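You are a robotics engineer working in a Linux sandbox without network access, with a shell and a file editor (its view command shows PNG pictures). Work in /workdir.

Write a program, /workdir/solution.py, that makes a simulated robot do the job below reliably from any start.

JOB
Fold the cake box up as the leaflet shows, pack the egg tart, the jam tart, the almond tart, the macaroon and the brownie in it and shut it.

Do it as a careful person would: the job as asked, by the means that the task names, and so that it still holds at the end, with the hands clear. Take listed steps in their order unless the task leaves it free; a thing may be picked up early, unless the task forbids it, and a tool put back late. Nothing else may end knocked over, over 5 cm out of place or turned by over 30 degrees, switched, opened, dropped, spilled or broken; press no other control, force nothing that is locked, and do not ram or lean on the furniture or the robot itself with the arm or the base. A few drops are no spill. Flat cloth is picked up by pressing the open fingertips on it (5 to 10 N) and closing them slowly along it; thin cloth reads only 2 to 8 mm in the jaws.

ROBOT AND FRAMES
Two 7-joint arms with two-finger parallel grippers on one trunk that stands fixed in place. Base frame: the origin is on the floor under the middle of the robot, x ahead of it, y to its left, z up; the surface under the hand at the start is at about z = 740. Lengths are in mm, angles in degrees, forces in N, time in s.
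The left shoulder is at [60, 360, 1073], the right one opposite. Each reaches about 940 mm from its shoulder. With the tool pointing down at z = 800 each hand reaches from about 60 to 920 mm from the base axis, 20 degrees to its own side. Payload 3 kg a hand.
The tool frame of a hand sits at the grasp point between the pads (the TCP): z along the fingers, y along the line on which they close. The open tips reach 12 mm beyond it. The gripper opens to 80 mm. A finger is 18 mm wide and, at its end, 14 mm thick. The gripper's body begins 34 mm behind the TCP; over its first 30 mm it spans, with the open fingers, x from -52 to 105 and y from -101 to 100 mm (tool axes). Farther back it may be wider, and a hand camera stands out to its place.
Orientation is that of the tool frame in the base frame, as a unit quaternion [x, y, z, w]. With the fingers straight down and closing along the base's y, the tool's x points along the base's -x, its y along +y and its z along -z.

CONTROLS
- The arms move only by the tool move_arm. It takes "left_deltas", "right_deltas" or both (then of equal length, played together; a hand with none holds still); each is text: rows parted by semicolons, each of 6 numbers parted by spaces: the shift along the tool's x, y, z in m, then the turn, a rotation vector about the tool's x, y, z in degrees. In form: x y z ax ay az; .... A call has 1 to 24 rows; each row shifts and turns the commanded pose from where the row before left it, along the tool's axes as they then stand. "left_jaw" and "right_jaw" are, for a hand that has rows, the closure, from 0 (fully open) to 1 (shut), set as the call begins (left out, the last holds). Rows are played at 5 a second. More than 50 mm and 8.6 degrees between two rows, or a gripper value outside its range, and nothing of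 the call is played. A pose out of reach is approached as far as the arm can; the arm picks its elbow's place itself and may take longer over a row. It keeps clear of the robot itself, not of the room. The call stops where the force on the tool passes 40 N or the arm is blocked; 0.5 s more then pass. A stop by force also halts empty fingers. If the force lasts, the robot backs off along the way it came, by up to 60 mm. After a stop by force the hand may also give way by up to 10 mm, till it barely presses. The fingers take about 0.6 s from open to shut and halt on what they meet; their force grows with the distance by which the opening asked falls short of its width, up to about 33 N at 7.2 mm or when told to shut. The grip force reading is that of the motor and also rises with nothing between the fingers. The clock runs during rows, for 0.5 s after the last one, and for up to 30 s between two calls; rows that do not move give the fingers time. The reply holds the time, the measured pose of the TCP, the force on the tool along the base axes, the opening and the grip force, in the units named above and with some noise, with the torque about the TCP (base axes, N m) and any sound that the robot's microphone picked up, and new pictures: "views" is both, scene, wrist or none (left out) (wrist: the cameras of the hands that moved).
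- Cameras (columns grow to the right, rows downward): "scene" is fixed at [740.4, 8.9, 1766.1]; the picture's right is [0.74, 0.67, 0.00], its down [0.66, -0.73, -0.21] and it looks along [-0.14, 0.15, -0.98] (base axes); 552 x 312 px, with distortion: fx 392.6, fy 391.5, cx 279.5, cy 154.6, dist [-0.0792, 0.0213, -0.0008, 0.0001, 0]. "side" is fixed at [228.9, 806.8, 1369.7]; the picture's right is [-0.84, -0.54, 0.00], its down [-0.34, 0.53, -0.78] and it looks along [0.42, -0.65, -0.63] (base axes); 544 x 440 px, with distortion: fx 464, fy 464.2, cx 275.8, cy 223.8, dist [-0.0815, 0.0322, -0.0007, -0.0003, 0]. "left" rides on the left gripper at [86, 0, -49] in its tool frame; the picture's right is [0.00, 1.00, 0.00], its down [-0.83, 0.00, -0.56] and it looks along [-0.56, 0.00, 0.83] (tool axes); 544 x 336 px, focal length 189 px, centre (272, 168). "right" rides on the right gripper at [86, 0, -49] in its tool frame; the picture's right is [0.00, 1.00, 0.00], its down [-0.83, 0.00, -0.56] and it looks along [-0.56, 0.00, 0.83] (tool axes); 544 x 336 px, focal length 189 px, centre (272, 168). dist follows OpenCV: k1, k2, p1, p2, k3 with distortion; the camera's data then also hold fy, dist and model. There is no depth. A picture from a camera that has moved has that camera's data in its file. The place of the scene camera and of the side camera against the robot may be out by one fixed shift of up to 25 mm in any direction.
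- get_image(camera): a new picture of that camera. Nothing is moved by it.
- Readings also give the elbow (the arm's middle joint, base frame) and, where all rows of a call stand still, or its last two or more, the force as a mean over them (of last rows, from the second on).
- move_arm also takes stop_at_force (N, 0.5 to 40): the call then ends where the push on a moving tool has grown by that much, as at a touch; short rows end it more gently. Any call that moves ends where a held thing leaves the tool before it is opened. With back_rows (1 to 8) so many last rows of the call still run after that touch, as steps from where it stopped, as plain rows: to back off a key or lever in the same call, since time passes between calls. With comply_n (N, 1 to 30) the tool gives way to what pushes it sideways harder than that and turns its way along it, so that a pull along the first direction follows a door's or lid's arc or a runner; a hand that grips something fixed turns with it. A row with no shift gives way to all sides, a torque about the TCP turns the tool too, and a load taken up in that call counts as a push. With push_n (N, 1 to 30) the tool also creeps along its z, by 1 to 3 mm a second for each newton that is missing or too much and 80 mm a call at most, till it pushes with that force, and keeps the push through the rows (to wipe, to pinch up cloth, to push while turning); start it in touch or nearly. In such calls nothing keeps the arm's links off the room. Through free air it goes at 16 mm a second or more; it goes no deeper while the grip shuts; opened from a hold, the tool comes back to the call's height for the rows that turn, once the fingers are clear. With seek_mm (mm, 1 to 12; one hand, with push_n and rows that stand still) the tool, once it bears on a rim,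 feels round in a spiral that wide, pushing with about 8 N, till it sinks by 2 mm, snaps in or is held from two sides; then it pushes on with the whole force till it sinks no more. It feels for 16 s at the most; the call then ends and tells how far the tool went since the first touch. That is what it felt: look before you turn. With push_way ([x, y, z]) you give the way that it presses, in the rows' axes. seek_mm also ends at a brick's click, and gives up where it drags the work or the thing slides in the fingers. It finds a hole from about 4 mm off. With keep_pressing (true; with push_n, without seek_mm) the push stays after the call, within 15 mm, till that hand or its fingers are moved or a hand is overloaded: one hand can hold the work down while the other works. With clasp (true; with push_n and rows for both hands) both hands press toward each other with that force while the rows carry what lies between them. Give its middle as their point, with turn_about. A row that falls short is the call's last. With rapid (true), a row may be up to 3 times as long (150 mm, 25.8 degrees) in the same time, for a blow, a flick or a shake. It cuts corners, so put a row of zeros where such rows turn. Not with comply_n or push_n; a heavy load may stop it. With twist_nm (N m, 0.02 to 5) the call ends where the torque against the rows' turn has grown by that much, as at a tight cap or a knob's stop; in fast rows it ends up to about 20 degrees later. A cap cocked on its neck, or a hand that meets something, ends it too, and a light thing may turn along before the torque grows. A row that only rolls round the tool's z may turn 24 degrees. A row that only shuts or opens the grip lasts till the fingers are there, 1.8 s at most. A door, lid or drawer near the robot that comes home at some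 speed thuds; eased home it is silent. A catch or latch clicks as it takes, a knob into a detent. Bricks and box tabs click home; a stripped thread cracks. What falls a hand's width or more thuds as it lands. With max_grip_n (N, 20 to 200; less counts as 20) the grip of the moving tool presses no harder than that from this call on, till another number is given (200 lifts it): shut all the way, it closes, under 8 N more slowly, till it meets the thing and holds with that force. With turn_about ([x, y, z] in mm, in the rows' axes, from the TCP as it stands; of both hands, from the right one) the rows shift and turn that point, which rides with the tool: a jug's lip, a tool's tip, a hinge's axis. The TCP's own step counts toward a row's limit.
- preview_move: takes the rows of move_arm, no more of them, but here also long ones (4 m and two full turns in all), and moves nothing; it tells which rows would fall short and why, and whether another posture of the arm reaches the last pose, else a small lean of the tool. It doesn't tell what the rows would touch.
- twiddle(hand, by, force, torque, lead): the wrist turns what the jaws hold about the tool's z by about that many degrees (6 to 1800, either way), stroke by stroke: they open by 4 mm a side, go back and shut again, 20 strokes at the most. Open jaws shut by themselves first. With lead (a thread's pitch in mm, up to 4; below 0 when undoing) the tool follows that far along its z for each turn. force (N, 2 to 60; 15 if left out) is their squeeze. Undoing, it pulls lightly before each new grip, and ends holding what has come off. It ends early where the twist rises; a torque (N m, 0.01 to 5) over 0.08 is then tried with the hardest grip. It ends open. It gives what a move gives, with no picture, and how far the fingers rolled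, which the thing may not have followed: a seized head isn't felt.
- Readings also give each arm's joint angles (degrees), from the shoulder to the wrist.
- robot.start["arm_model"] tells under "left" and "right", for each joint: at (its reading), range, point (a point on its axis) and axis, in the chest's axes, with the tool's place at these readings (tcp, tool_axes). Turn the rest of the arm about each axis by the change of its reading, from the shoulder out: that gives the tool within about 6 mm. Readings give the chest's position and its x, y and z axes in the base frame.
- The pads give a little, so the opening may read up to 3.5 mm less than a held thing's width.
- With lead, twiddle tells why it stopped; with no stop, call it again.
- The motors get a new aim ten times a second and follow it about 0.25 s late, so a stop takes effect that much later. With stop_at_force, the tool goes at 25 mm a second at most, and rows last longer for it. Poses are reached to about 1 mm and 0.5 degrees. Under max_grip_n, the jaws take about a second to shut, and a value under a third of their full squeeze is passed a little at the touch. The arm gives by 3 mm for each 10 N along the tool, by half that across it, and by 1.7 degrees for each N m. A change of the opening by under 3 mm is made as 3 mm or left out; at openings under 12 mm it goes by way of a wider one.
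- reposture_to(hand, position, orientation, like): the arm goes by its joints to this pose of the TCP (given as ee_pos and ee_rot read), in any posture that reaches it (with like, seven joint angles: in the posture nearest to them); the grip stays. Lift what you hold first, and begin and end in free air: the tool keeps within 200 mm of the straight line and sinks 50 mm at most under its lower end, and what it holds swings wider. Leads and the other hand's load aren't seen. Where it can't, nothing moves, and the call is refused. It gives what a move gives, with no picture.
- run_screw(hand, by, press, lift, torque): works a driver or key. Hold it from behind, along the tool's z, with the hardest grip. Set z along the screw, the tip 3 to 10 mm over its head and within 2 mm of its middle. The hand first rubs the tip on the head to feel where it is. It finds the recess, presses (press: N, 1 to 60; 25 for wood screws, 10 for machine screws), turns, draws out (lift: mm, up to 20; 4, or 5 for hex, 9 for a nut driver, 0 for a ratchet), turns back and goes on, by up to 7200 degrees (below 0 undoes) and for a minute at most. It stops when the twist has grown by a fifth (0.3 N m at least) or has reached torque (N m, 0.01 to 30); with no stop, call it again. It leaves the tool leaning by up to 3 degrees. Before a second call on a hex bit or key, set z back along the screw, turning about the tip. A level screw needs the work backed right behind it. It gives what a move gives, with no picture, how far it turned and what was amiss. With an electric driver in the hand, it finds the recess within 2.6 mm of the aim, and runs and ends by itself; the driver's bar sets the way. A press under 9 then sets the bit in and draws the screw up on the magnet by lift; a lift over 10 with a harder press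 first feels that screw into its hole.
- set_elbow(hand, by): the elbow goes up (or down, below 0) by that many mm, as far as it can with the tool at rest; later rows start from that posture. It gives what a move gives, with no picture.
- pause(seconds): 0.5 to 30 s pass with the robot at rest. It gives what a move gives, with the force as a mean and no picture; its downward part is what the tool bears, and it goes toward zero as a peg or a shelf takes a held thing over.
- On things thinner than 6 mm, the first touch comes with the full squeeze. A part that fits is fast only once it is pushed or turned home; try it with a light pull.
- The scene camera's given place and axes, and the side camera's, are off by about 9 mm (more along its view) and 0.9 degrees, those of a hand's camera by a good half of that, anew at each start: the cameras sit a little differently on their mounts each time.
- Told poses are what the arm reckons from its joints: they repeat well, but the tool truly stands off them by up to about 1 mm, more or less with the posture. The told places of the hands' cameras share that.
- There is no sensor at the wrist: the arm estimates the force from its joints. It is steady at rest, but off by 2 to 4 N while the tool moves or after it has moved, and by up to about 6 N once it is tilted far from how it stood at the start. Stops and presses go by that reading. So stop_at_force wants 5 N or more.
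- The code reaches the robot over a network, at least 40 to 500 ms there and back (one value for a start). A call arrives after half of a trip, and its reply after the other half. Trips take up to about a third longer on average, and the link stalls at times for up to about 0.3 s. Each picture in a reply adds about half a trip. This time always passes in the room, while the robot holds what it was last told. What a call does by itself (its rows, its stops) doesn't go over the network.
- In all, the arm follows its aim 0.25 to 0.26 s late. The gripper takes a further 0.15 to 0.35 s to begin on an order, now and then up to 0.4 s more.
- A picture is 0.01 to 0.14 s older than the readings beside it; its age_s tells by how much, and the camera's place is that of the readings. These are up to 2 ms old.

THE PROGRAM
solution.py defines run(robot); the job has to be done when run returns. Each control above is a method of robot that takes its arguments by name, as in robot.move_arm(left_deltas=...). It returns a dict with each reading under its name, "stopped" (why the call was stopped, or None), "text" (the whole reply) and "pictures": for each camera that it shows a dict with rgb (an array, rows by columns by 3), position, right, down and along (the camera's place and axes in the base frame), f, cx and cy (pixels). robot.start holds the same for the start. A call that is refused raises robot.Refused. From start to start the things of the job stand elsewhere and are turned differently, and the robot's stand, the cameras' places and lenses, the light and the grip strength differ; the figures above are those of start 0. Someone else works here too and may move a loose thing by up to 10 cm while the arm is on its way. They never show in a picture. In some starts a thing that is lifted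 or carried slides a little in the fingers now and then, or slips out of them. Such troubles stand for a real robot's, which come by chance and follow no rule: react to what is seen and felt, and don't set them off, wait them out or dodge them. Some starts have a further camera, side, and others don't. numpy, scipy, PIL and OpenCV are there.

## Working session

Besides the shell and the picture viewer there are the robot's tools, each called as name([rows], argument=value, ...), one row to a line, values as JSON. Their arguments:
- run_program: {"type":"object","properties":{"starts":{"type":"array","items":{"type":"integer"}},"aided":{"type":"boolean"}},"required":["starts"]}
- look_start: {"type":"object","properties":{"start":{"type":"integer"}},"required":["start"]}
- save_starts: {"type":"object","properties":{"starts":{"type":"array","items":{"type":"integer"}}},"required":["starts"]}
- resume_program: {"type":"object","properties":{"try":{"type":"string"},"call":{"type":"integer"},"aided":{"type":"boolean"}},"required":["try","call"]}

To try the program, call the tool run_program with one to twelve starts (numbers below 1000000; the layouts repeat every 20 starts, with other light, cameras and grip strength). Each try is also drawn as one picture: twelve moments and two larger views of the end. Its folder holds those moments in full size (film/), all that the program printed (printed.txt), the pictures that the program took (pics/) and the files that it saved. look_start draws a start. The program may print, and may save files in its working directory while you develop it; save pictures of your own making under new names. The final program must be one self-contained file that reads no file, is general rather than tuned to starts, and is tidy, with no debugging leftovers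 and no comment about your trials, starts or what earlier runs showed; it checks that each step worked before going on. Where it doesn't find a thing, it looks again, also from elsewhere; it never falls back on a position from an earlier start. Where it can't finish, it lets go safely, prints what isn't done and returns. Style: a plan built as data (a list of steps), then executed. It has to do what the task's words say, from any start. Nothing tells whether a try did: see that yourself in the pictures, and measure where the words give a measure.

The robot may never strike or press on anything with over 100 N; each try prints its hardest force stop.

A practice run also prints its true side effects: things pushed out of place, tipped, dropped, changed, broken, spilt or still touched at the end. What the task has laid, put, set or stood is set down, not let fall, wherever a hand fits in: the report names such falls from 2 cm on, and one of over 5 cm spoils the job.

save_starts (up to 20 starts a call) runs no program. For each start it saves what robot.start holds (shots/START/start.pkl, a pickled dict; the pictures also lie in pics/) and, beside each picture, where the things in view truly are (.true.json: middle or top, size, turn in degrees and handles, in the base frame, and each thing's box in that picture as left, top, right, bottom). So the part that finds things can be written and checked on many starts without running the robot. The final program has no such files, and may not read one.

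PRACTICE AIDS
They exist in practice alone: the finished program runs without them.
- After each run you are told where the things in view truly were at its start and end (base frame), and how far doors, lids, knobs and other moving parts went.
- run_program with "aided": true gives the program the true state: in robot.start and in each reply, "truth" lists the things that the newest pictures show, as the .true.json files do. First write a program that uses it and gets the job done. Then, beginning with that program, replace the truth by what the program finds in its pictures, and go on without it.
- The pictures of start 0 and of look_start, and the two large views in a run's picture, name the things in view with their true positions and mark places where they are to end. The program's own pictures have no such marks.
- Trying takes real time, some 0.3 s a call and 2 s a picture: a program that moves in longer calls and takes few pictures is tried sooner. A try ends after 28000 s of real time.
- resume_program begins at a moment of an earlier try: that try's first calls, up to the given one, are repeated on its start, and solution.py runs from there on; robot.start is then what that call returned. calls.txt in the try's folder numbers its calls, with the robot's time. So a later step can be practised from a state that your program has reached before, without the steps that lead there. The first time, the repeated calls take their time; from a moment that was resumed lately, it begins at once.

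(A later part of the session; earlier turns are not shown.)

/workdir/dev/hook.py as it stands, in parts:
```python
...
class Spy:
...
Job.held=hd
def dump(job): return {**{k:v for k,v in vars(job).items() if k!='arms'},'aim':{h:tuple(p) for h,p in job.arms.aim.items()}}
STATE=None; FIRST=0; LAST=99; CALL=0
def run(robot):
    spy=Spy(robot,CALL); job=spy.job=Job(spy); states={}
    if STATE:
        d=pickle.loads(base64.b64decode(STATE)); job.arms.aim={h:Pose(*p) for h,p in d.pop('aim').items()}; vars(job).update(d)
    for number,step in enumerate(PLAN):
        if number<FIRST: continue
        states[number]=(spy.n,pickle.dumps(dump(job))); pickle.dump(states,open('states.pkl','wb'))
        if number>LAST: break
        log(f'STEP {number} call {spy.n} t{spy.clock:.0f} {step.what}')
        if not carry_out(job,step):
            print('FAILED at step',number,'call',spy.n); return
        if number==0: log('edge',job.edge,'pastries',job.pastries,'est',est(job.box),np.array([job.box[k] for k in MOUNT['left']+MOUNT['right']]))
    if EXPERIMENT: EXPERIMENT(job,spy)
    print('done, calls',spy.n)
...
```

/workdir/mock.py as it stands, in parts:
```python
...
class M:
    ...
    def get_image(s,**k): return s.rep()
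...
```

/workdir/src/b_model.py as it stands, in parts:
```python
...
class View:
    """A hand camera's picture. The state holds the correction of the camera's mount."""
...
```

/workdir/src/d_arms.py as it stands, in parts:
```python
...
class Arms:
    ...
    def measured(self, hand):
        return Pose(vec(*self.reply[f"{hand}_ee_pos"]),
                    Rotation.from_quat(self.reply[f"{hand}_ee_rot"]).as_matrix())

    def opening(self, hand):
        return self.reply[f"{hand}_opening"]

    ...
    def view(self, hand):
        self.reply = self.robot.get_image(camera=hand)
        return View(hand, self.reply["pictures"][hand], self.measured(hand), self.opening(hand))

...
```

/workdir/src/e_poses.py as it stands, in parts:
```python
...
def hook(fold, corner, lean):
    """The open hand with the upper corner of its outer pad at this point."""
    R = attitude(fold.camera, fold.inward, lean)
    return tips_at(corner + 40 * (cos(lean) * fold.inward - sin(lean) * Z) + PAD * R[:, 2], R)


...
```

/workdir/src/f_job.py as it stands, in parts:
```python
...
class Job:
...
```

run_program(starts=[3,11,12,10], aided=true)

```text
start 3: the program crashed; ended at 1 s after 1 calls; force stops 0; side effects: none; picture: runs/045_start3/film.png
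truly, at the start (base frame, mm): cake box middle [626.0, 154.0, 741.0], turned 6.0 degrees; egg tart middle [515.0, -88.0, 761.0], turned -90.0 degrees; cake box inside top [626.0, 156.0, 743.0], turned 6.0 degrees; jam tart middle [515.0, -172.0, 761.0], turned -86.0 degrees; almond tart middle [600.0, -88.0, 761.0], turned -82.0 degrees; macaroon middle [600.0, -172.0, 762.0], turned -78.0 degrees; brownie middle [685.0, -130.0, 761.0], turned -74.0 degrees; blue saucer middle [720.0, -350.0, 758.0], turned -90.0 degrees; cake box back wall middle [614.0, 269.0, 741.0], turned to -0.0 degrees (shut 90.0, open 0.0); cake box right back ear middle [724.0, 280.0, 741.0], turned to 0.0 degrees (shut 90.0, open 0.0); cake box right side middle [736.0, 165.0, 741.0], turned to 0.0 degrees (shut 90.0, open 0.0); cake box left back ear middle [504.0, 257.0, 741.0], turned to 0.0 degrees (shut 90.0, open 0.0); cake box left side middle [516.0, 142.0, 741.0], turned to 0.0 degrees (shut 90.0, open 0.0); red napkin middle [568.0, -527.0, 768.0], its own corners [[547.0, -497.0, 741.0], [566.0, -651.0, 741.0], [664.0, -463.0, 767.0], [582.0, -378.0, 749.0]], 21% lying open; brown pastry board middle [600.0, -130.0, 745.0], turned -90.0 degrees; cake box lid middle [602.0, 379.0, 741.0], turned to 0.0 degrees (shut 90.0, open 0.0)
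truly, at the end (base frame, mm): cake box middle [626.0, 154.0, 741.0], turned 6.0 degrees; egg tart middle [515.0, -88.0, 761.0], turned -90.0 degrees; cake box inside top [626.0, 156.0, 743.0], turned 6.0 degrees; jam tart middle [515.0, -172.0, 761.0], turned -86.0 degrees; almond tart middle [600.0, -88.0, 761.0], turned -82.0 degrees; macaroon middle [600.0, -172.0, 762.0], turned -78.0 degrees; brownie middle [685.0, -130.0, 761.0], turned -74.0 degrees; blue saucer middle [720.0, -350.0, 758.0], turned -90.0 degrees; cake box back wall middle [614.0, 269.0, 741.0], turned to -0.0 degrees (shut 90.0, open 0.0); cake box right back ear middle [724.0, 280.0, 741.0], turned to 0.0 degrees (shut 90.0, open 0.0); cake box right side middle [736.0, 165.0, 741.0], turned to 0.0 degrees (shut 90.0, open 0.0); cake box left back ear middle [504.0, 257.0, 741.0], turned to 0.0 degrees (shut 90.0, open 0.0); cake box left side middle [516.0, 142.0, 741.0], turned to 0.0 degrees (shut 90.0, open 0.0); red napkin middle [568.0, -527.0, 768.0], its own corners [[547.0, -497.0, 741.0], [566.0, -651.0, 741.0], [664.0, -463.0, 767.0], [582.0, -378.0, 749.0]], 21% lying open; brown pastry board middle [600.0, -130.0, 745.0], turned -90.0 degrees; cake box lid middle [602.0, 379.0, 741.0], turned to 0.0 degrees (shut 90.0, open 0.0)
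truly, parts that move: cake box back wall turns from 90 (shut) to 0 (open) degrees: -0 at the start, -0 to -0 on the way, -0 at the end; cake box right back ear turns from 90 (shut) to 0 (open) degrees: 0 at the start, 0 to 0 on the way, 0 at the end; cake box right side turns from 90 (shut) to 0 (open) degrees: 0 at the start, 0 to 0 on the way, 0 at the end; cake box left back ear turns from 90 (shut) to 0 (open) degrees: 0 at the start, 0 to 0 on the way, 0 at the end; cake box left side turns from 90 (shut) to 0 (open) degrees: 0 at the start, 0 to 0 on the way, 0 at the end; cake box lid turns from 90 (shut) to 0 (open) degrees: 0 at the start, 0 to 0 on the way, 0 at the end
Traceback (most recent call last):
  File "solution.py", line 1400, in run
    if not carry_out(job,step):
           ~~~~~~~~~^^^^^^^^^^
  File "solution.py", line 1309, in carry_out
    step.action(job, *step.arguments)
    ~~~~~~~~~~~^^^^^^^^^^^^^^^^^^^^^^
  File "solution.py", line 801, in survey
    self.find_blank()
    ~~~~~~~~~~~~~~~^^
  File "solution.py", line 790, in find_blank
    view = self.arms.view("left")
  File "solution.py", line 504, in view
    return View(hand, self.reply["pictures"][hand], self.measured(hand), self.opening(hand))
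                                                    ~~~~~~~~~~~~~^^^^^^
  File "solution.py", line 493, in measured
    return Pose(vec(*self.reply[f"{hand}_ee_pos"]),
                     ~~~~~~~~~~^^^^^^^^^^^^^^^^^^
KeyError: 'left_ee_pos'

start 11: the program crashed; ended at 0 s after 1 calls; force stops 0; side effects: none; picture: runs/045_start11/film.png
truly, at the start (base frame, mm): cake box middle [726.0, 272.0, 741.0], turned -3.0 degrees; egg tart middle [615.0, 12.0, 761.0], turned -90.0 degrees; cake box inside top [726.0, 274.0, 743.0], turned -3.0 degrees; jam tart middle [615.0, -72.0, 761.0], turned -86.0 degrees; almond tart middle [700.0, 12.0, 761.0], turned -82.0 degrees; macaroon middle [700.0, -72.0, 762.0], turned -78.0 degrees; brownie middle [785.0, -30.0, 761.0], turned -74.0 degrees; cake box left side middle [615.0, 279.0, 741.0], turned to 0.0 degrees (shut 90.0, open 0.0); cake box left back ear middle [622.0, 394.0, 741.0], turned to 0.0 degrees (shut 90.0, open 0.0); cake box left front ear middle [609.0, 161.0, 741.0], turned to -0.0 degrees (shut 90.0, open 0.0); cake box back wall middle [732.0, 388.0, 741.0], turned to -0.0 degrees (shut 90.0, open 0.0); cake box front wall middle [719.0, 157.0, 741.0], turned to -0.0 degrees (shut 90.0, open 0.0); brown pastry board middle [700.0, -30.0, 745.0], turned -90.0 degrees; red napkin middle [668.0, -427.0, 768.0], its own corners [[647.0, -397.0, 741.0], [666.0, -551.0, 741.0], [764.0, -363.0, 767.0], [682.0, -278.0, 749.0]], 21% lying open; cake box wall top middle [717.0, 129.0, 741.0], turned to -0.0 degrees (shut 90.0, open 0.0); cake box inner wall middle [716.0, 103.0, 741.0], turned to 0.0 degrees (shut 90.0, open 0.0)
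truly, at the end (base frame, mm): cake box middle [726.0, 272.0, 741.0], turned -3.0 degrees; egg tart middle [615.0, 12.0, 761.0], turned -90.0 degrees; cake box inside top [726.0, 274.0, 743.0], turned -3.0 degrees; jam tart middle [615.0, -72.0, 761.0], turned -86.0 degrees; almond tart middle [700.0, 12.0, 761.0], turned -82.0 degrees; macaroon middle [700.0, -72.0, 762.0], turned -78.0 degrees; brownie middle [785.0, -30.0, 761.0], turned -74.0 degrees; cake box left side middle [615.0, 279.0, 741.0], turned to 0.0 degrees (shut 90.0, open 0.0); cake box left back ear middle [622.0, 394.0, 741.0], turned to 0.0 degrees (shut 90.0, open 0.0); cake box left front ear middle [609.0, 161.0, 741.0], turned to -0.0 degrees (shut 90.0, open 0.0); cake box back wall middle [732.0, 388.0, 741.0], turned to -0.0 degrees (shut 90.0, open 0.0); cake box front wall middle [719.0, 157.0, 741.0], turned to -0.0 degrees (shut 90.0, open 0.0); brown pastry board middle [700.0, -30.0, 745.0], turned -90.0 degrees; red napkin middle [668.0, -427.0, 768.0], its own corners [[647.0, -397.0, 741.0], [666.0, -551.0, 741.0], [764.0, -363.0, 767.0], [682.0, -278.0, 749.0]], 21% lying open; cake box wall top middle [717.0, 129.0, 741.0], turned to -0.0 degrees (shut 90.0, open 0.0); cake box inner wall middle [716.0, 103.0, 741.0], turned to 0.0 degrees (shut 90.0, open 0.0)
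truly, parts that move: cake box left side turns from 90 (shut) to 0 (open) degrees: 0 at the start, 0 to 0 on the way, 0 at the end; cake box left back ear turns from 90 (shut) to 0 (open) degrees: 0 at the start, 0 to 0 on the way, 0 at the end; cake box left front ear turns from 90 (shut) to 0 (open) degrees: -0 at the start, -0 to -0 on the way, -0 at the end; cake box back wall turns from 90 (shut) to 0 (open) degrees: -0 at the start, -0 to -0 on the way, -0 at the end; cake box front wall turns from 90 (shut) to 0 (open) degrees: -0 at the start, -0 to -0 on the way, -0 at the end; cake box wall top turns from 90 (shut) to 0 (open) degrees: -0 at the start, -0 to -0 on the way, -0 at the end; cake box inner wall turns from 90 (shut) to 0 (open) degrees: 0 at the start, 0 to 0 on the way, 0 at the end
Traceback (most recent call last):
  File "solution.py", line 1400, in run
    if not carry_out(job,step):
           ~~~~~~~~~^^^^^^^^^^
  File "solution.py", line 1309, in carry_out
    step.action(job, *step.arguments)
    ~~~~~~~~~~~^^^^^^^^^^^^^^^^^^^^^^
  File "solution.py", line 801, in survey
    self.find_blank()
    ~~~~~~~~~~~~~~~^^
  File "solution.py", line 790, in find_blank
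    view = self.arms.view("left")
  File "solution.py", line 504, in view
    return View(hand, self.reply["pictures"][hand], self.measured(hand), self.opening(hand))
                                                    ~~~~~~~~~~~~~^^^^^^
  File "solution.py", line 493, in measured
    return Pose(vec(*self.reply[f"{hand}_ee_pos"]),
                     ~~~~~~~~~~^^^^^^^^^^^^^^^^^^
KeyError: 'left_ee_pos'

start 12: the program crashed; ended at 0 s after 1 calls; force stops 0; side effects: none; picture: runs/045_start12/film.png
truly, at the start (base frame, mm): cake box middle [612.0, 265.0, 741.0], turned 15.0 degrees; egg tart middle [584.0, -98.0, 761.0], turned 92.0 degrees; cake box inside top [611.0, 267.0, 743.0], turned 15.0 degrees; jam tart middle [581.0, -14.0, 761.0], turned 96.0 degrees; almond tart middle [500.0, -102.0, 761.0], turned 100.0 degrees; macaroon middle [496.0, -18.0, 762.0], turned 104.0 degrees; brownie middle [413.0, -63.0, 761.0], turned 108.0 degrees; blue saucer middle [670.0, -250.0, 758.0], turned -90.0 degrees; glass holder middle [790.0, -247.0, 775.0], turned -90.0 degrees; brown pastry board middle [498.0, -60.0, 745.0], turned 92.0 degrees; white serving board middle [765.0, -250.0, 745.0], turned -90.0 degrees; cake box left side middle [505.0, 237.0, 741.0], turned to 0.0 degrees (shut 90.0, open 0.0); cake box left back ear middle [475.0, 348.0, 741.0], turned to 0.0 degrees (shut 90.0, open 0.0); tall coffee glass middle [885.0, -270.0, 806.0], turned -90.0 degrees; cake box left front ear middle [535.0, 123.0, 741.0], turned to -0.0 degrees (shut 90.0, open 0.0); cake box inner wall middle [655.0, 101.0, 741.0], turned to 0.0 degrees (shut 90.0, open 0.0)
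truly, at the end (base frame, mm): cake box middle [612.0, 265.0, 741.0], turned 15.0 degrees; egg tart middle [584.0, -98.0, 761.0], turned 92.0 degrees; cake box inside top [611.0, 267.0, 743.0], turned 15.0 degrees; jam tart middle [581.0, -14.0, 761.0], turned 96.0 degrees; almond tart middle [500.0, -102.0, 761.0], turned 100.0 degrees; macaroon middle [496.0, -18.0, 762.0], turned 104.0 degrees; brownie middle [413.0, -63.0, 761.0], turned 108.0 degrees; blue saucer middle [670.0, -250.0, 758.0], turned -90.0 degrees; glass holder middle [790.0, -247.0, 775.0], turned -90.0 degrees; brown pastry board middle [498.0, -60.0, 745.0], turned 92.0 degrees; white serving board middle [765.0, -250.0, 745.0], turned -90.0 degrees; cake box left side middle [505.0, 237.0, 741.0], turned to 0.0 degrees (shut 90.0, open 0.0); cake box left back ear middle [475.0, 348.0, 741.0], turned to 0.0 degrees (shut 90.0, open 0.0); tall coffee glass middle [885.0, -270.0, 806.0], turned -90.0 degrees; cake box left front ear middle [535.0, 123.0, 741.0], turned to -0.0 degrees (shut 90.0, open 0.0); cake box inner wall middle [655.0, 101.0, 741.0], turned to 0.0 degrees (shut 90.0, open 0.0)
truly, parts that move: cake box left side turns from 90 (shut) to 0 (open) degrees: 0 at the start, 0 to 0 on the way, 0 at the end; cake box left back ear turns from 90 (shut) to 0 (open) degrees: 0 at the start, 0 to 0 on the way, 0 at the end; cake box left front ear turns from 90 (shut) to 0 (open) degrees: -0 at the start, -0 to -0 on the way, -0 at the end; cake box inner wall turns from 90 (shut) to 0 (open) degrees: 0 at the start, 0 to 0 on the way, 0 at the end
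Traceback (most recent call last):
  File "solution.py", line 1400, in run
    if not carry_out(job,step):
           ~~~~~~~~~^^^^^^^^^^
  File "solution.py", line 1309, in carry_out
    step.action(job, *step.arguments)
    ~~~~~~~~~~~^^^^^^^^^^^^^^^^^^^^^^
  File "solution.py", line 801, in survey
    self.find_blank()
    ~~~~~~~~~~~~~~~^^
  File "solution.py", line 790, in find_blank
    view = self.arms.view("left")
  File "solution.py", line 504, in view
    return View(hand, self.reply["pictures"][hand], self.measured(hand), self.opening(hand))
                                                    ~~~~~~~~~~~~~^^^^^^
  File "solution.py", line 493, in measured
    return Pose(vec(*self.reply[f"{hand}_ee_pos"]),
                     ~~~~~~~~~~^^^^^^^^^^^^^^^^^^
KeyError: 'left_ee_pos'

start 10: the program crashed; ended at 0 s after 1 calls; force stops 0; side effects: none; picture: runs/045_start10/film.png
truly, at the start (base frame, mm): cake box middle [660.0, 58.0, 741.0], turned 0.0 degrees; egg tart middle [615.0, -188.0, 761.0], turned -90.0 degrees; cake box inside top [660.0, 60.0, 743.0], turned 0.0 degrees; jam tart middle [615.0, -272.0, 761.0], turned -86.0 degrees; almond tart middle [700.0, -188.0, 761.0], turned -82.0 degrees; macaroon middle [700.0, -272.0, 762.0], turned -78.0 degrees; brownie middle [785.0, -230.0, 761.0], turned -74.0 degrees; brown pastry board middle [700.0, -230.0, 745.0], turned -90.0 degrees; cake box back wall middle [661.0, 174.0, 741.0], turned to -0.0 degrees (shut 90.0, open 0.0); cake box left back ear middle [551.0, 175.0, 741.0], turned to 0.0 degrees (shut 90.0, open 0.0); cake box lid middle [662.0, 285.0, 741.0], turned to 0.0 degrees (shut 90.0, open 0.0); cake box right back ear middle [772.0, 173.0, 741.0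], turned to 0.0 degrees (shut 90.0, open 0.0); cake box left lid wing middle [561.0, 289.0, 741.0], turned to 0.0 degrees (shut 90.0, open 0.0); red napkin middle [668.0, -627.0, 768.0], its own corners [[647.0, -597.0, 741.0], [666.0, -751.0, 741.0], [764.0, -563.0, 767.0], [682.0, -478.0, 749.0]], 21% lying open; cake box left side middle [550.0, 59.0, 741.0], turned to 0.0 degrees (shut 90.0, open 0.0); cake box right lid wing middle [763.0, 287.0, 741.0], turned to 0.0 degrees (shut 90.0, open 0.0)
truly, at the end (base frame, mm): cake box middle [660.0, 58.0, 741.0], turned 0.0 degrees; egg tart middle [615.0, -188.0, 761.0], turned -90.0 degrees; cake box inside top [660.0, 60.0, 743.0], turned 0.0 degrees; jam tart middle [615.0, -272.0, 761.0], turned -86.0 degrees; almond tart middle [700.0, -188.0, 761.0], turned -82.0 degrees; macaroon middle [700.0, -272.0, 762.0], turned -78.0 degrees; brownie middle [785.0, -230.0, 761.0], turned -74.0 degrees; brown pastry board middle [700.0, -230.0, 745.0], turned -90.0 degrees; cake box back wall middle [661.0, 174.0, 741.0], turned to -0.0 degrees (shut 90.0, open 0.0); cake box left back ear middle [551.0, 175.0, 741.0], turned to 0.0 degrees (shut 90.0, open 0.0); cake box lid middle [662.0, 285.0, 741.0], turned to 0.0 degrees (shut 90.0, open 0.0); cake box right back ear middle [772.0, 173.0, 741.0], turned to 0.0 degrees (shut 90.0, open 0.0); cake box left lid wing middle [561.0, 289.0, 741.0], turned to 0.0 degrees (shut 90.0, open 0.0); red napkin middle [668.0, -627.0, 768.0], its own corners [[647.0, -597.0, 741.0], [666.0, -751.0, 741.0], [764.0, -563.0, 767.0], [682.0, -478.0, 749.0]], 21% lying open; cake box left side middle [550.0, 59.0, 741.0], turned to 0.0 degrees (shut 90.0, open 0.0); cake box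 right lid wing middle [763.0, 287.0, 741.0], turned to 0.0 degrees (shut 90.0, open 0.0)
truly, parts that move: cake box back wall turns from 90 (shut) to 0 (open) degrees: -0 at the start, -0 to -0 on the way, -0 at the end; cake box left back ear turns from 90 (shut) to 0 (open) degrees: 0 at the start, 0 to 0 on the way, 0 at the end; cake box lid turns from 90 (shut) to 0 (open) degrees: 0 at the start, 0 to 0 on the way, 0 at the end; cake box right back ear turns from 90 (shut) to 0 (open) degrees: 0 at the start, 0 to 0 on the way, 0 at the end; cake box left lid wing turns from 90 (shut) to 0 (open) degrees: 0 at the start, 0 to 0 on the way, 0 at the end; cake box left side turns from 90 (shut) to 0 (open) degrees: 0 at the start, 0 to 0 on the way, 0 at the end; cake box right lid wing turns from 90 (shut) to 0 (open) degrees: 0 at the start, 0 to 0 on the way, 0 at the end
Traceback (most recent call last):
  File "solution.py", line 1400, in run
    if not carry_out(job,step):
           ~~~~~~~~~^^^^^^^^^^
  File "solution.py", line 1309, in carry_out
    step.action(job, *step.arguments)
    ~~~~~~~~~~~^^^^^^^^^^^^^^^^^^^^^^
  File "solution.py", line 801, in survey
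    self.find_blank()
    ~~~~~~~~~~~~~~~^^
  File "solution.py", line 790, in find_blank
    view = self.arms.view("left")
  File "solution.py", line 504, in view
    return View(hand, self.reply["pictures"][hand], self.measured(hand), self.opening(hand))
                                                    ~~~~~~~~~~~~~^^^^^^
  File "solution.py", line 493, in measured
    return Pose(vec(*self.reply[f"{hand}_ee_pos"]),
                     ~~~~~~~~~~^^^^^^^^^^^^^^^^^^
KeyError: 'left_ee_pos'
```

```bash
cd /workdir && python3 - <<'E'
f=open('src/d_arms.py').read()
f=f.replace('''        self.reply = self.robot.get_image(camera=hand)
        return View(hand, self.reply["pictures"][hand], self.measured(hand), self.opening(hand))''','''        picture = self.robot.get_image(camera=hand)["pictures"][hand]
        return View(hand, picture, self.measured(hand), self.opening(hand))''')
open('src/d_arms.py','w').write(f)
f=open('dev/hook.py').read()
f=f.replace("'aim':{h:tuple(p) for h,p in job.arms.aim.items()}}","'aim':{h:tuple(p) for h,p in job.arms.aim.items()},'reply':{k:v for k,v in job.arms.reply.items() if k.startswith(('left_','right_'))}}")
f=f.replace('''    spy=Spy(robot,CALL); job=spy.job=Job(spy); states={}
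    if STATE:
        d=pickle.loads(base64.b64decode(STATE)); job''','''    spy=Spy(robot,CALL); states={}
    if STATE: d=pickle.loads(base64.b64decode(STATE)); spy.start=d.pop('reply')
    job=spy.job=Job(spy)
    if STATE:
        job''')
open('dev/hook.py','w').write(f)
E
./build; cat runs/045_start3/calls.txt | head
```

```text
1 0.2 s get_image
```

run_program(starts=[3], aided=true)

```text
start 3: the program ran to its end; ended at 547 s after 250 calls; force stops 0; side effects: none; picture: runs/046_start3/film.png
truly, at the start (base frame, mm): cake box middle [626.0, 154.0, 741.0], turned 6.0 degrees; egg tart middle [515.0, -88.0, 761.0], turned -90.0 degrees; cake box inside top [626.0, 156.0, 743.0], turned 6.0 degrees; jam tart middle [515.0, -172.0, 761.0], turned -86.0 degrees; almond tart middle [600.0, -88.0, 761.0], turned -82.0 degrees; macaroon middle [600.0, -172.0, 762.0], turned -78.0 degrees; brownie middle [685.0, -130.0, 761.0], turned -74.0 degrees; blue saucer middle [720.0, -350.0, 758.0], turned -90.0 degrees; cake box back wall middle [614.0, 269.0, 741.0], turned to -0.0 degrees (shut 90.0, open 0.0); cake box right back ear middle [724.0, 280.0, 741.0], turned to 0.0 degrees (shut 90.0, open 0.0); cake box right side middle [736.0, 165.0, 741.0], turned to 0.0 degrees (shut 90.0, open 0.0); cake box left back ear middle [504.0, 257.0, 741.0], turned to 0.0 degrees (shut 90.0, open 0.0); cake box left side middle [516.0, 142.0, 741.0], turned to 0.0 degrees (shut 90.0, open 0.0); red napkin middle [568.0, -527.0, 768.0], its own corners [[547.0, -497.0, 741.0], [566.0, -651.0, 741.0], [664.0, -463.0, 767.0], [582.0, -378.0, 749.0]], 21% lying open; brown pastry board middle [600.0, -130.0, 745.0], turned -90.0 degrees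; cake box lid middle [602.0, 379.0, 741.0], turned to 0.0 degrees (shut 90.0, open 0.0)
truly, at the end (base frame, mm): cake box middle [562.0, 109.0, 742.0], turned 0.0 degrees; egg tart middle [529.0, -73.0, 761.0], turned -99.0 degrees; cake box inside top [562.0, 111.0, 743.0], turned 0.0 degrees; jam tart middle [511.0, -160.0, 761.0], turned -89.0 degrees; almond tart middle [600.0, -81.0, 761.0], turned -85.0 degrees; macaroon middle [596.0, -165.0, 762.0], turned -81.0 degrees; brownie middle [683.0, -127.0, 761.0], turned -77.0 degrees; cake box wall top middle [562.0, -11.0, 783.0], turned to 54.6 degrees (shut 90.0, open 0.0); cake box lid middle [563.0, 335.0, 741.0], turned to 0.0 degrees (shut 90.0, open 0.0); brown pastry board middle [598.0, -123.0, 745.0], turned -93.0 degrees; cake box inner wall middle [562.0, 11.0, 797.0], turned to 45.9 degrees (shut 90.0, open 0.0); cake box lid flap middle [563.0, 441.0, 742.0], turned to 0.0 degrees (shut 90.0, open 0.0); cake box front wall middle [562.0, 3.0, 761.0], turned to 52.1 degrees (shut 90.0, open 0.0); cake box right lid wing middle [664.0, 338.0, 742.0], turned to 0.3 degrees (shut 90.0, open 0.0); cake box left lid wing middle [462.0, 339.0, 742.0], turned to 0.1 degrees (shut 90.0, open 0.0); cake box back wall middle [563.0, 225.0, 742.0], turned to -0.0 degrees (shut 90.0, open 0.0)
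truly, parts that move: cake box back wall turns from 90 (shut) to 0 (open) degrees: -0 at the start, -0.3 to 0.1 on the way, -0 at the end; cake box right back ear turns from 90 (shut) to 0 (open) degrees: 0 at the start, -18.9 to 119.7 on the way, 83 at the end; cake box right side turns from 90 (shut) to 0 (open) degrees: 0 at the start, 0 to 144.6 on the way, 84.6 at the end; cake box left back ear turns from 90 (shut) to 0 (open) degrees: 0 at the start, -7.6 to 120.8 on the way, 78 at the end; cake box left side turns from 90 (shut) to 0 (open) degrees: 0 at the start, 0 to 138.3 on the way, 80 at the end; cake box lid turns from 90 (shut) to 0 (open) degrees: 0 at the start, 0 to 0.2 on the way, 0 at the end; cake box inner wall turns from 90 (shut) to 0 (open) degrees: 0 at the start, 0 to 81.8 on the way, 45.9 at the end; cake box wall top turns from 90 (shut) to 0 (open) degrees: -0 at the start, -0 to 97.6 on the way, 54.6 at the end
Could not lock the inner wall's tabs: the tabs are not in their slots
FAILED at step 11 call 250
```

```bash
cd /workdir; grep -v '^  [0-9]' runs/046_start3/log.txt | cut -c1-250; awk '/^STEP 10/,0' runs/046_start3/log.txt | grep '^  [0-9]' | sed 's/ q\[.*\]//' | cut -c1-130
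```

```text
STEP 0 call 0 t0 find the blank, the table's edge and the pastries
edge 391.5441737530505 pastries {'almond tart': array([598.8, -88.9, 750. ]), 'brownie': array([ 684.1, -131.1,  749.9]), 'egg tart': array([513.9, -88.3, 749.8]), 'macaroon': array([ 598.3, -172.6,  750. ]), 'jam tart': array([ 513.6, -172.2,  749.9
STEP 1 call 17 t43 fold up the left side
LOOK est [495.0, 187.7] 6.1  agree 0.95 cpu 0.2
     tru [495.0, 188.0, 742.0] 6.0 tilt0 
LOOK est [503.2, 188.4] 6.3 LS=80 agree 0.93 cpu 0.3
     tru [502.0, 189.0, 742.0] 7.0 tilt0 LB=-1 LF=-1 LS=80
STEP 2 call 56 t114 fold up the right side
LOOK est [438.9, 187.5] -0.3 LS=89 agree 0.79 cpu 0.1
     tru [439.0, 187.0, 742.0] 0.0 tilt0 LB=-1 LF=-1 LS=90
LOOK est [425.0, 186.3] -0.8 LS=81 RS=76 agree 0.89 cpu 0.3
     tru [426.0, 187.0, 741.0] 0.0 tilt0 LB=-1 LF=-1 LS=79 RF=-1 RS=78
STEP 3 call 102 t198 slide the blank back onto the table
LOOK est [554.4, 207.2] -1.8 LS=81 RS=78 agree 0.89 cpu 0.2
     tru [555.0, 208.0, 742.0] -1.0 tilt0 LB=-1 LF=-1 LS=80 RS=78
STEP 4 call 113 t223 set the left side upright
STEP 5 call 113 t223 set the right side upright
LOOK est [543.3, 206.8] -1.6 LS=80 RS=85 agree 0.88 cpu 0.2
     tru [544.0, 208.0, 742.0] -1.0 tilt0 LB=-1 LF=-1 LS=80 RF=-5 RS=84
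STEP 6 call 140 t270 fold in the left front ear
LOOK est [544.9, 207.2] -1.7 LF=78 LS=80 RS=86 agree 0.82 cpu 0.2
     tru [544.0, 208.0, 742.0] -2.0 tilt0 LB=-1 LF=77 LS=80 RS=84
STEP 7 call 153 t302 fold in the right front ear
LOOK est [545.4, 208.1] -2.2 LF=78 LS=80 RF=78 RS=87 agree 0.86 cpu 0.2
     tru [545.0, 208.0, 742.0] -2.0 tilt0 LB=-1 LF=77 LS=80 RF=78 RS=85
STEP 8 call 166 t333 fold in the right back ear
LOOK est [547.4, 208.1] -2.4 LF=78 LS=80 RB=75 RF=79 RS=86 agree 0.89 cpu 0.2
     tru [547.0, 209.0, 742.0] -2.0 tilt0 LB=-1 LF=77 LS=80 RB=75 RF=78 RS=85
LOOK est [549.6, 208.5] -2.7 LF=78 LS=80 RB=83 RF=78 RS=86 agree 0.92 cpu 0.2
     tru [549.0, 209.0, 742.0] -3.0 tilt0 LB=-1 LF=77 LS=80 RB=83 RF=78 RS=85
STEP 9 call 193 t398 fold in the left back ear
LOOK est [551.8, 207.0] -3.0 LB=78 LF=78 LS=81 RB=83 RF=78 RS=86 agree 0.92 cpu 0.2
     tru [552.0, 208.0, 742.0] -3.0 tilt0 LB=78 LF=77 LS=80 RB=83 RF=78 RS=84
STEP 10 call 207 t431 fold up the front wall
LOOK est [562.6, 109.3] -0.0 FW=49 IW=15 LB=78 LF=79 LS=81 RB=83 RF=81 RS=87 WT=52 agree 0.86 cpu 1.9
     tru [562.0, 110.0, 742.0] 0.0 tilt0 FW=50 IW=12 LB=78 LF=79 LS=80 RB=83 RF=83 RS=84 WT=52
STEP 11 call 229 t493 lock the inner wall's tabs
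LOOK est [562.4, 109.0] -0.4 FW=42 IW=33 LB=78 LF=80 LS=81 RB=83 RF=83 RS=86 WT=81 agree 0.80 cpu 1.1
     tru [562.0, 109.0, 742.0] 0.0 tilt0 FW=52 IW=46 LB=78 LF=80 LS=80 RF=83 RS=85 WT=55
  208 t436 l travel:679<pinch:696<raise_front:1014 n15 p[-86.3  51.   83.6] F[ 1.  -0.3  0.6] o44/0 
  209 t437 l pinch:697<raise_front:1014 n4 p[-86.6  35.9  41.2] F[ 3.5 -1.8  1.6] o44/0 
  210 t440 l pinch:699<raise_front:1014 n4 p[-86.5  36.   41.4] F[ 2.9 -1.8  3. ] o3/27 
  211 t442 l heave:705<raise_front:1019 n7 p[-86.3  35.4  80. ] F[ 1.7 -0.2 -1.6] o3/27 
  212 t448 r travel:679<raise_front:1020 n24 p[ -54.4 -232.3  124.8] F[ 1.6 -0.  -0.8] o0/21 
  213 t450 r travel:679<raise_front:1020 n5 p[ -60.8 -232.5   50.5] F[ 2.3  2.2 -0.8] o0/21 
  214 t452 r raise_front:1021 n7 p[ -60.3 -196.6   20.6] F[ 0.8 -4.5  3.3] o0/21 
  215 t454 l heave:705<raise_front:1022 n8 p[-86.1  35.3  41.4] F[-3.  -1.  18.1] o3/27 
  216 t459 r raise_front:1023 n20 p[ -61.2 -111.6   90.8] F[ 1.2  1.7 -1.8] o0/20 
  217 t465 r raise_front:1027 n20 p[-42.6 -59.2  68.4] F[-2.1 -0.2  1. ] o0/21 
  218 t467 r raise_front:1027 n5 p[-37.  -58.9  57.7] F[-0.6  2.2  3.4] o0/21 
  219 t469 r raise_front:1027 n5 p[-33.8 -60.6  47. ] F[0.8 6.  2.5] o0/22 
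  220 t472 r raise_front:1032 n9 p[-39.4 -96.7 101.2] F[ 1.   1.3 -3.1] o0/22 
  221 t474 r raise_front:1034 n6 p[ -39.4 -168.3  131.1] F[ 0.6  0.4 -1.9] o0/21 
  222 t480 r travel:679<park:685<raise_front:1035 n24 p[  -4.5 -313.9  185.5] F[-1.1  1.   1.4] o0/21 
  223 t481 r travel:679<park:685<raise_front:1035 n3 p[   0.6 -332.3  192.4] F[-1.3  0.6 -1.3] o0/21 
  224 t482 l heave:705<slide:709<raise_front:1036 n2 p[-86.4  35.2  42. ] F[0.9 0.4 0.2] o3/28 
  225 t486 l slide:712<raise_front:1036 n11 p[-86.4  35.5  42.2] F[ 0.5  1.4 -0.3] o3/27 
  226 t487 l unpinch:716<raise_front:1037 n1 p[-86.3  35.5  42.3] F[ 0.7  1.4 -0.2] o40/0 
  227 t489 l unpinch:717<raise_front:1037 n3 p[-86.6  55.8  99.3] F[ 1.5  0.3 -0.6] o40/0 
  228 t493 l travel:679<picture:740<look_for:753 n15 p[-44.5   1.  166. ] F[ 0.   1.2 -0.8] o40/0 
  229 t493 pic left picture:741<look_for:753<look:747
  230 t499 l travel:679<lock_front:1049 n16 p[ -0.6 217.3  23.7] F[0.7 1.5 1.1] o0/21 
  231 t501 l lock_front:1050 n5 p[ -0.6 217.5  16.1] F[-2.5  1.9 20.8] o0/21 
  232 t505 r travel:679<lock_front:1052 n14 p[  -0.5 -157.7  134.1] F[-0.7  1.  -0.8] o55/0 
  233 t506 r lock_front:1053 n3 p[   0.  -157.5   97.9] F[-1.6 -0.  -0.1] o55/0 
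  234 t512 r lock_front:1055 n24 p[  0.7 -79.   72.2] F[ 1.4 -0.1  1.9] o54/0 
  235 t514 r lock_front:1055 n3 p[  0.8 -77.2  64.8] F[-1.6 -3.9  7. ] o54/0 
  236 t515 r lock_front:1059 n4 p[  0.9 -71.   54.9] F[-1.6 -1.9  8.9] o44/0 
  237 t518 r lock_front:1059 n3 p[  1.  -71.2  52.8] F[-4.3 -1.6 20.6] o44/7 
  238 t520 r lock_front:1059 n3 p[  1.3 -74.2  48. ] F[-3.5 -3.1 21.2] o38/7 
  239 t521 r lock_front:1059 n2 p[  0.9 -78.8  34.5] F[0.8 0.2 4. ] o31/2 
  240 t523 r lock_front:1059 n2 p[  0.4 -81.7  32.4] F[0.4 1.8 3.2] o25/2 STOP stopped in row 2 (right hand): the held thing left 
  241 t525 r lock_front:1059 n3 p[  0.5 -81.7  27.4] F[ 0.8 -0.4  3. ] o21/17 
  242 t526 r lock_front:1059 n2 p[  0.3 -82.8  26.7] F[-0.4  3.9  4.6] o21/15 
  243 t527 r lock_front:1059 n2 p[  0.3 -84.8  26.9] F[-1.5  6.8  5.5] o19/20 
  244 t529 r lock_front:1060 n4 p[  0.3 -84.9  26.9] F[-1.4  6.4  5.8] o19/20 
  245 t531 r lock_front:1061 n1 p[  0.  -84.7  26.9] F[-0.8  4.4  2.2] o31/1 
  246 t533 r lock_front:1062 n4 p[  1.5 -88.1  84.3] F[-0.   0.2  0.9] o30/0 
  247 t537 r travel:679<park:685<lock_front:1063 n15 p[   0.3 -234.7  190. ] F[ 0.1  2.1 -0.7] o30/0 
  248 t541 l travel:679<picture:740<look_for:753 n17 p[-44.1  -0.2 170.5] F[0.5 0.6 1.7] o0/21 
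  249 t541 pic left picture:741<look_for:753<look:747
  250 t546 l travel:679<park:685<let_go:725 n14 p[ -0.2 234.8 189. ] F[2.  0.1 1.3] o0/21 
```

View /workdir/runs/046_start3/film.png

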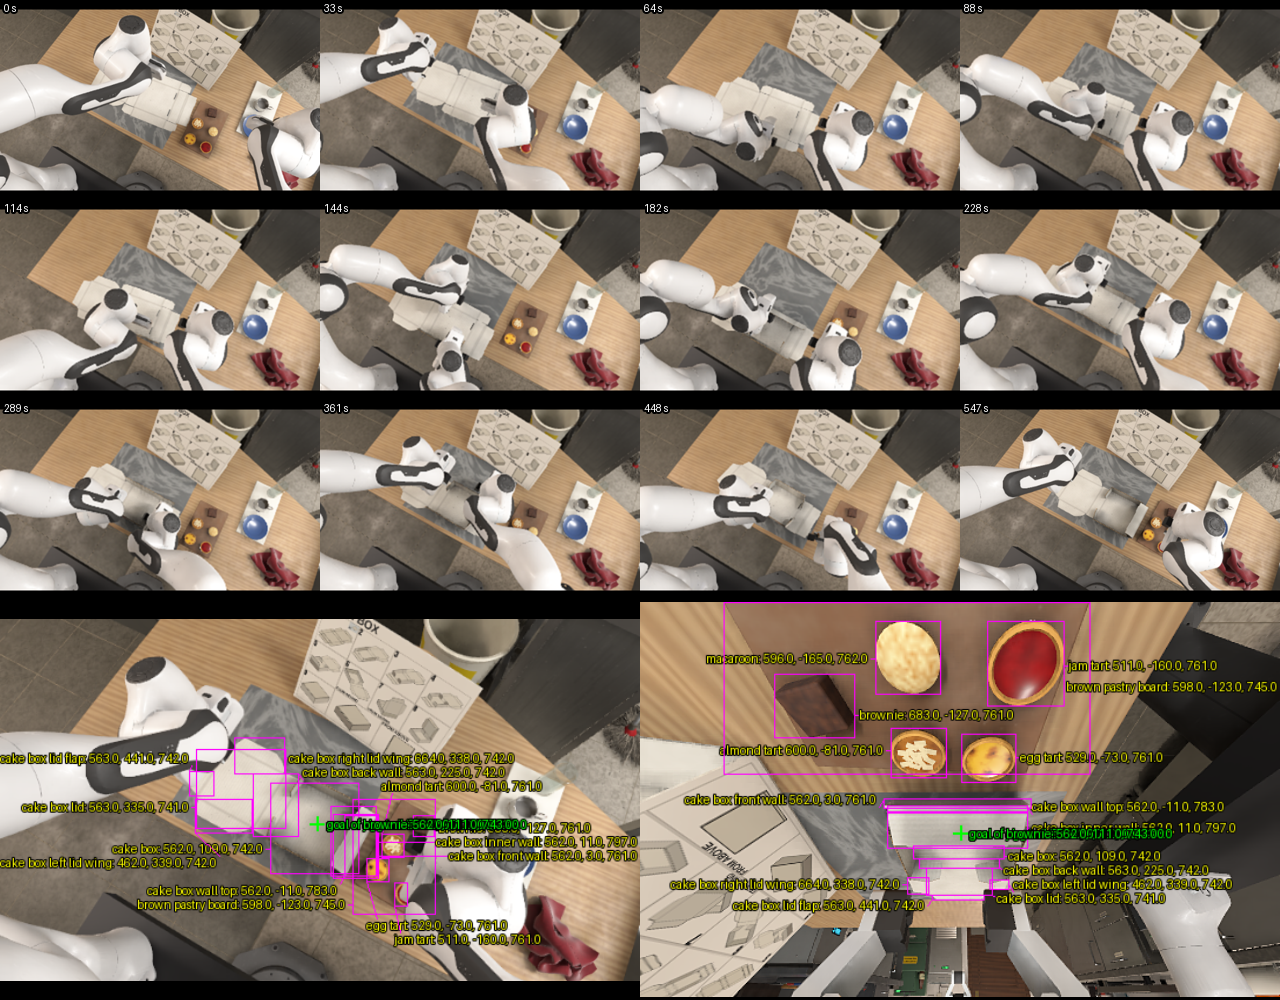

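```bash
cd /workdir && awk '/^def tuck/,/^def [a-su-z]/' dev/lib.py | head -40; tail -32 runs/032_start*/printed.txt | cut -c1-200
```

```text
def tuck(b,x=0):
    h='right'; R=axes(-Z,X); G=lambda yin,z,w:tipat((np.array([x,yin-w/2,z]),R))
    def iw(fw,ph,r=38):
        f,a=np.radians(fw),np.radians(ph); m=(f+a)/2+0.3
        T=np.array([-91.6-48*np.cos(f)-6.8*np.cos(m),1.5+48*np.sin(f)+6.8*np.sin(m)]); e=np.array([-np.cos(a),np.sin(a)]); n=np.array([np.sin(a),np.cos(a)])
        q=T+r*e-1.5*n; return q[0]-14*np.clip((180-ph)/40,0,1),q[1]
    w=54; y,z=iw(52,120)
    one(b,h,G(y-8,z+60,w),w); one(b,h,G(y-8,z+6,w),step=15)
    b.path(h,[G(*iw(f,p),w) for f,p in((52,122),(60,131),(68,141),(76,151),(83,161),(87,170),(88,180),(88,190))],step=4); b.stt('level',('side','right'))
    for dl in(22,35,47,58,68,78,88):
        a=np.radians(dl); y=-84.8+38*np.cos(a)+1.5*np.sin(a); z=49.5-38*np.sin(a)+1.5*np.cos(a); w=y+93.5
        r=one(b,h,G(y,z,w),w,step=3); b.stt(f'd{dl}')
        if r['stopped']: return
    one(b,h,G(y,z,w),0); b.path(h,[b.loc(h)]*3); b.stt('squeezed')
    one(b,h,b.loc(h),36); b.stt('open'); one(b,h,up(b.loc(h),90),step=15); b.stt('up',('side','right'))
BH=np.array([0,91.7,1.5])
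def onlid(be,ep,s,t,x,gap=0):
over est150 w25g4 | [607.0, 107.0, 741.0] 1.0 0 RS=141 RB=-13 RF=-13 LS=84 LF=-9 |  e[ 3.2 -0.7 10.6][-0.4 -0.8  0.2] l[42.8  0.3 24.9] F[ 1.9 -1.9 18.1]
up w64g0 | [603.0, 107.0, 742.0] 0.0 0 RS=82 LF=-9 LS=84 |  e[-0.1  0.9  0.1][-0.2  0.1  0.2] l[ 62.5   1.3 103.2] F[-0.6 -1.4 -0.8]
== over clock 181.4
LF | [603.0, 107.0, 742.0] 0.0 0 LB=-9 LF=84 LS=84 | 
RF | [603.0, 107.0, 742.0] 0.0 0 RF=83 RS=83 LF=84 | 
RB | [604.0, 108.0, 742.0] 0.0 0 RF=83 RB=82 RS=83 LF=84 LB=-9 | 
LB | [605.0, 108.0, 742.0] 0.0 0 RF=82 LF=84 LB=85 RB=82 | 
== ears clock 296.4
fw88 w0g34 | [605.0, 108.0, 741.0] 0.0 0 LS=90 LB=85 IW=6 LF=89 WT=7 FW=83 RF=88 RB=81 |  e[-0.3 -0.2 -0.1][-0.3  0.2 -0.2] r[ -62.3 -111.5   88.9] F[ 0.4 -2.2  1.3]
== fw88 clock 327.1
iw130 w0g34 | [606.0, 109.0, 741.0] 1.0 0 LS=90 IW=13 LF=98 LB=85 WT=28 FW=91 RF=94 RB=81 |  e[-0.6 -0.7  0.2][-0.2  0.1  0.1] r[-54.6 -76.9  87.8] F[-0.2 -2.5  2.1]
iw165 w0g34 | [607.0, 110.0, 741.0] 1.0 0 LS=90 LF=106 IW=13 WT=60 LB=85 FW=91 RF=99 RB=81 |  e[-1.4 -0.2  1.2][-0.1  0.5  0.2] r[-48.4 -63.9  75. ] F[-2.6 -1.3  4.8]
iw185 w0g34 | [607.0, 110.0, 741.0] 1.0 0 LS=90 LF=94 IW=12 WT=82 LB=85 FW=91 RF=99 RS=88 |  e[-1.3  0.5  0.9][-0.2  0.6 -0.1] r[-44.3 -59.6  65. ] F[-2.3 -1.7  6. ]
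iw205 w0g34 | [607.0, 110.0, 741.0] 1.0 0 LS=90 LF=90 IW=15 WT=97 FW=90 LB=85 RF=95 RS=92 |  e[0.  0.9 1.5][ 0.   0.4 -0.1] r[-39.  -58.8  54.6] F[1.1 2.1 6.1]
iw225 w0g34 | [606.0, 109.0, 741.0] 1.0 0 LS=90 LF=90 IW=36 WT=98 FW=90 LB=85 RF=92 RS=92 |  e[-0.5  2.2  1.3][ 0.1  0.2 -0.3] r[-35.5 -60.9  43.2] F[0.4 4.2 1.8]
rest w0g34 | [606.0, 108.0, 741.0] 0.0 0 LS=90 LB=85 IW=16 WT=56 LF=87 FW=52 RB=81 RF=83 |  e[ 0.5  0.4 -0.1][-0.   0.3 -0.1] r[ -39.5 -166.8  129.1] F[-0.4  0.3  2.6]
== front12 clock 349.2
held w0g34 | [606.0, 108.0, 742.0] 0.0 0 IW=16 WT=56 LF=84 FW=52 |  e[ 0.   0.4 -0.1][-0.   0.3 -0.1] r[ -40.  -166.8  129.1] F[-0.1  0.3  1.9]
== pre-tuck clock 360.4
level w53g0 | [606.0, 108.0, 741.0] 0.0 0 WT=66 IW=30 FW=91 RF=107 LF=102 |  e[ 0.3 -0.   2.8][ 0.1  0.1 -0.3] r[  0.3 -76.4  62.1] F[ 0.3 -0.4  6.1]
d22 w44g0 | [606.0, 108.0, 741.0] 0.0 0 IW=27 WT=86 FW=91 RF=94 LF=94 |  e[0.2 0.2 0.1][-0.3  0.3 -0.3] r[  0.2 -71.1  49. ] F[-0.3  0.8  1.1]
d35 w40g0 | [606.0, 108.0, 741.0] 0.0 0 IW=28 WT=96 FW=90 RF=93 LF=92 |  e[-0.2  0.9 -0. ][-0.1  0.3 -0.3] r[ -0.2 -72.3  41.1] F[-0.5  0.9  3.1]
d47 w35g0 | [606.0, 108.0, 741.0] 0.0 0 IW=36 WT=98 FW=91 RF=92 LF=92 |  e[0.1 0.7 1.3][ 0.1  0.2 -0.2] r[  0.1 -74.9  36.2] F[1.  2.3 4.2]
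d58 w29g2 | [606.0, 108.0, 741.0] 0.0 0 IW=48 FW=90 WT=98 RF=90 LF=91 |  e[0.3 0.6 2. ][ 0.   0.3 -0.1] r[  0.3 -77.8  32.3] F[0.5 0.4 7.1]
d68 w22g7 | [606.0, 109.0, 741.0] 0.0 0 IW=58 FW=90 WT=98 LF=90 RF=90 |  e[0.7 0.7 3.6][ 0.1  0.2 -0.1] r[  0.7 -80.6  30.6] F[ 1.2  1.4 10.4]
d78 w21g21 | [606.0, 109.0, 741.0] 0.0 0 IW=73 FW=89 WT=89 LF=90 RF=90 |  e[-0.6  2.3  2. ][1.  0.2 0.1] r[ -0.6 -82.2  26.8] F[-1.4  4.2  6.3]
d88 w17g27 | [606.0, 109.0, 742.0] 0.0 0 IW=107 FW=90 LID=1 WT=74 LF=90 RF=90 BW=-1 |  e[-0.6  3.6  3.3][1.3 0.1 0.1] r[ -0.6 -84.1  27.1] F[-1.6  6.6  7.5]
NOTE heard: click, click [-39.8, 42.8, 36.8, 124.3, -31.2, 24.6, -71.3] [6.8, 52.8, 31.5, 95.5, -37.5, 43.1, -123.6]
squeezed w9g38 | [606.0, 109.0, 742.0] 0.0 0 FW=90 IW=99 WT=82 LF=90 RF=90 |  e[-0.2 -0.1 -0.4][-0.1  0.3  0.1] r[ -0.2 -87.8  23.4] F[ 2.7  1.6 -1.4]
open w36g0 | [606.0, 109.0, 742.0] 0.0 0 FW=90 IW=98 WT=81 RF=90 LF=90 |  e[ 0.4  0.2 -0.7][-0.1  0.3  0.1] r[  0.4 -87.5  23.1] F[ 2.   1.7 -1.2]
up w36g0 | [606.0, 109.0, 742.0] 0.0 0 WT=81 IW=98 FW=90 LF=90 RF=90 |  e[ 0.1 -0.1 -1. ][-0.1  0.3  0.1] r[  0.1 -87.8 112.8] F[1.3 2.4 1. ]
end w36g0 | [606.0, 109.0, 742.0] 0.0 0 LB=85 RB=81 WT=81 FW=90 |  e[ 0.9  0.9 -0.4][-0.3  0.5 -0.3] r[   0.9 -209.1  169.6] F[0.3 2.9 1. ]
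```

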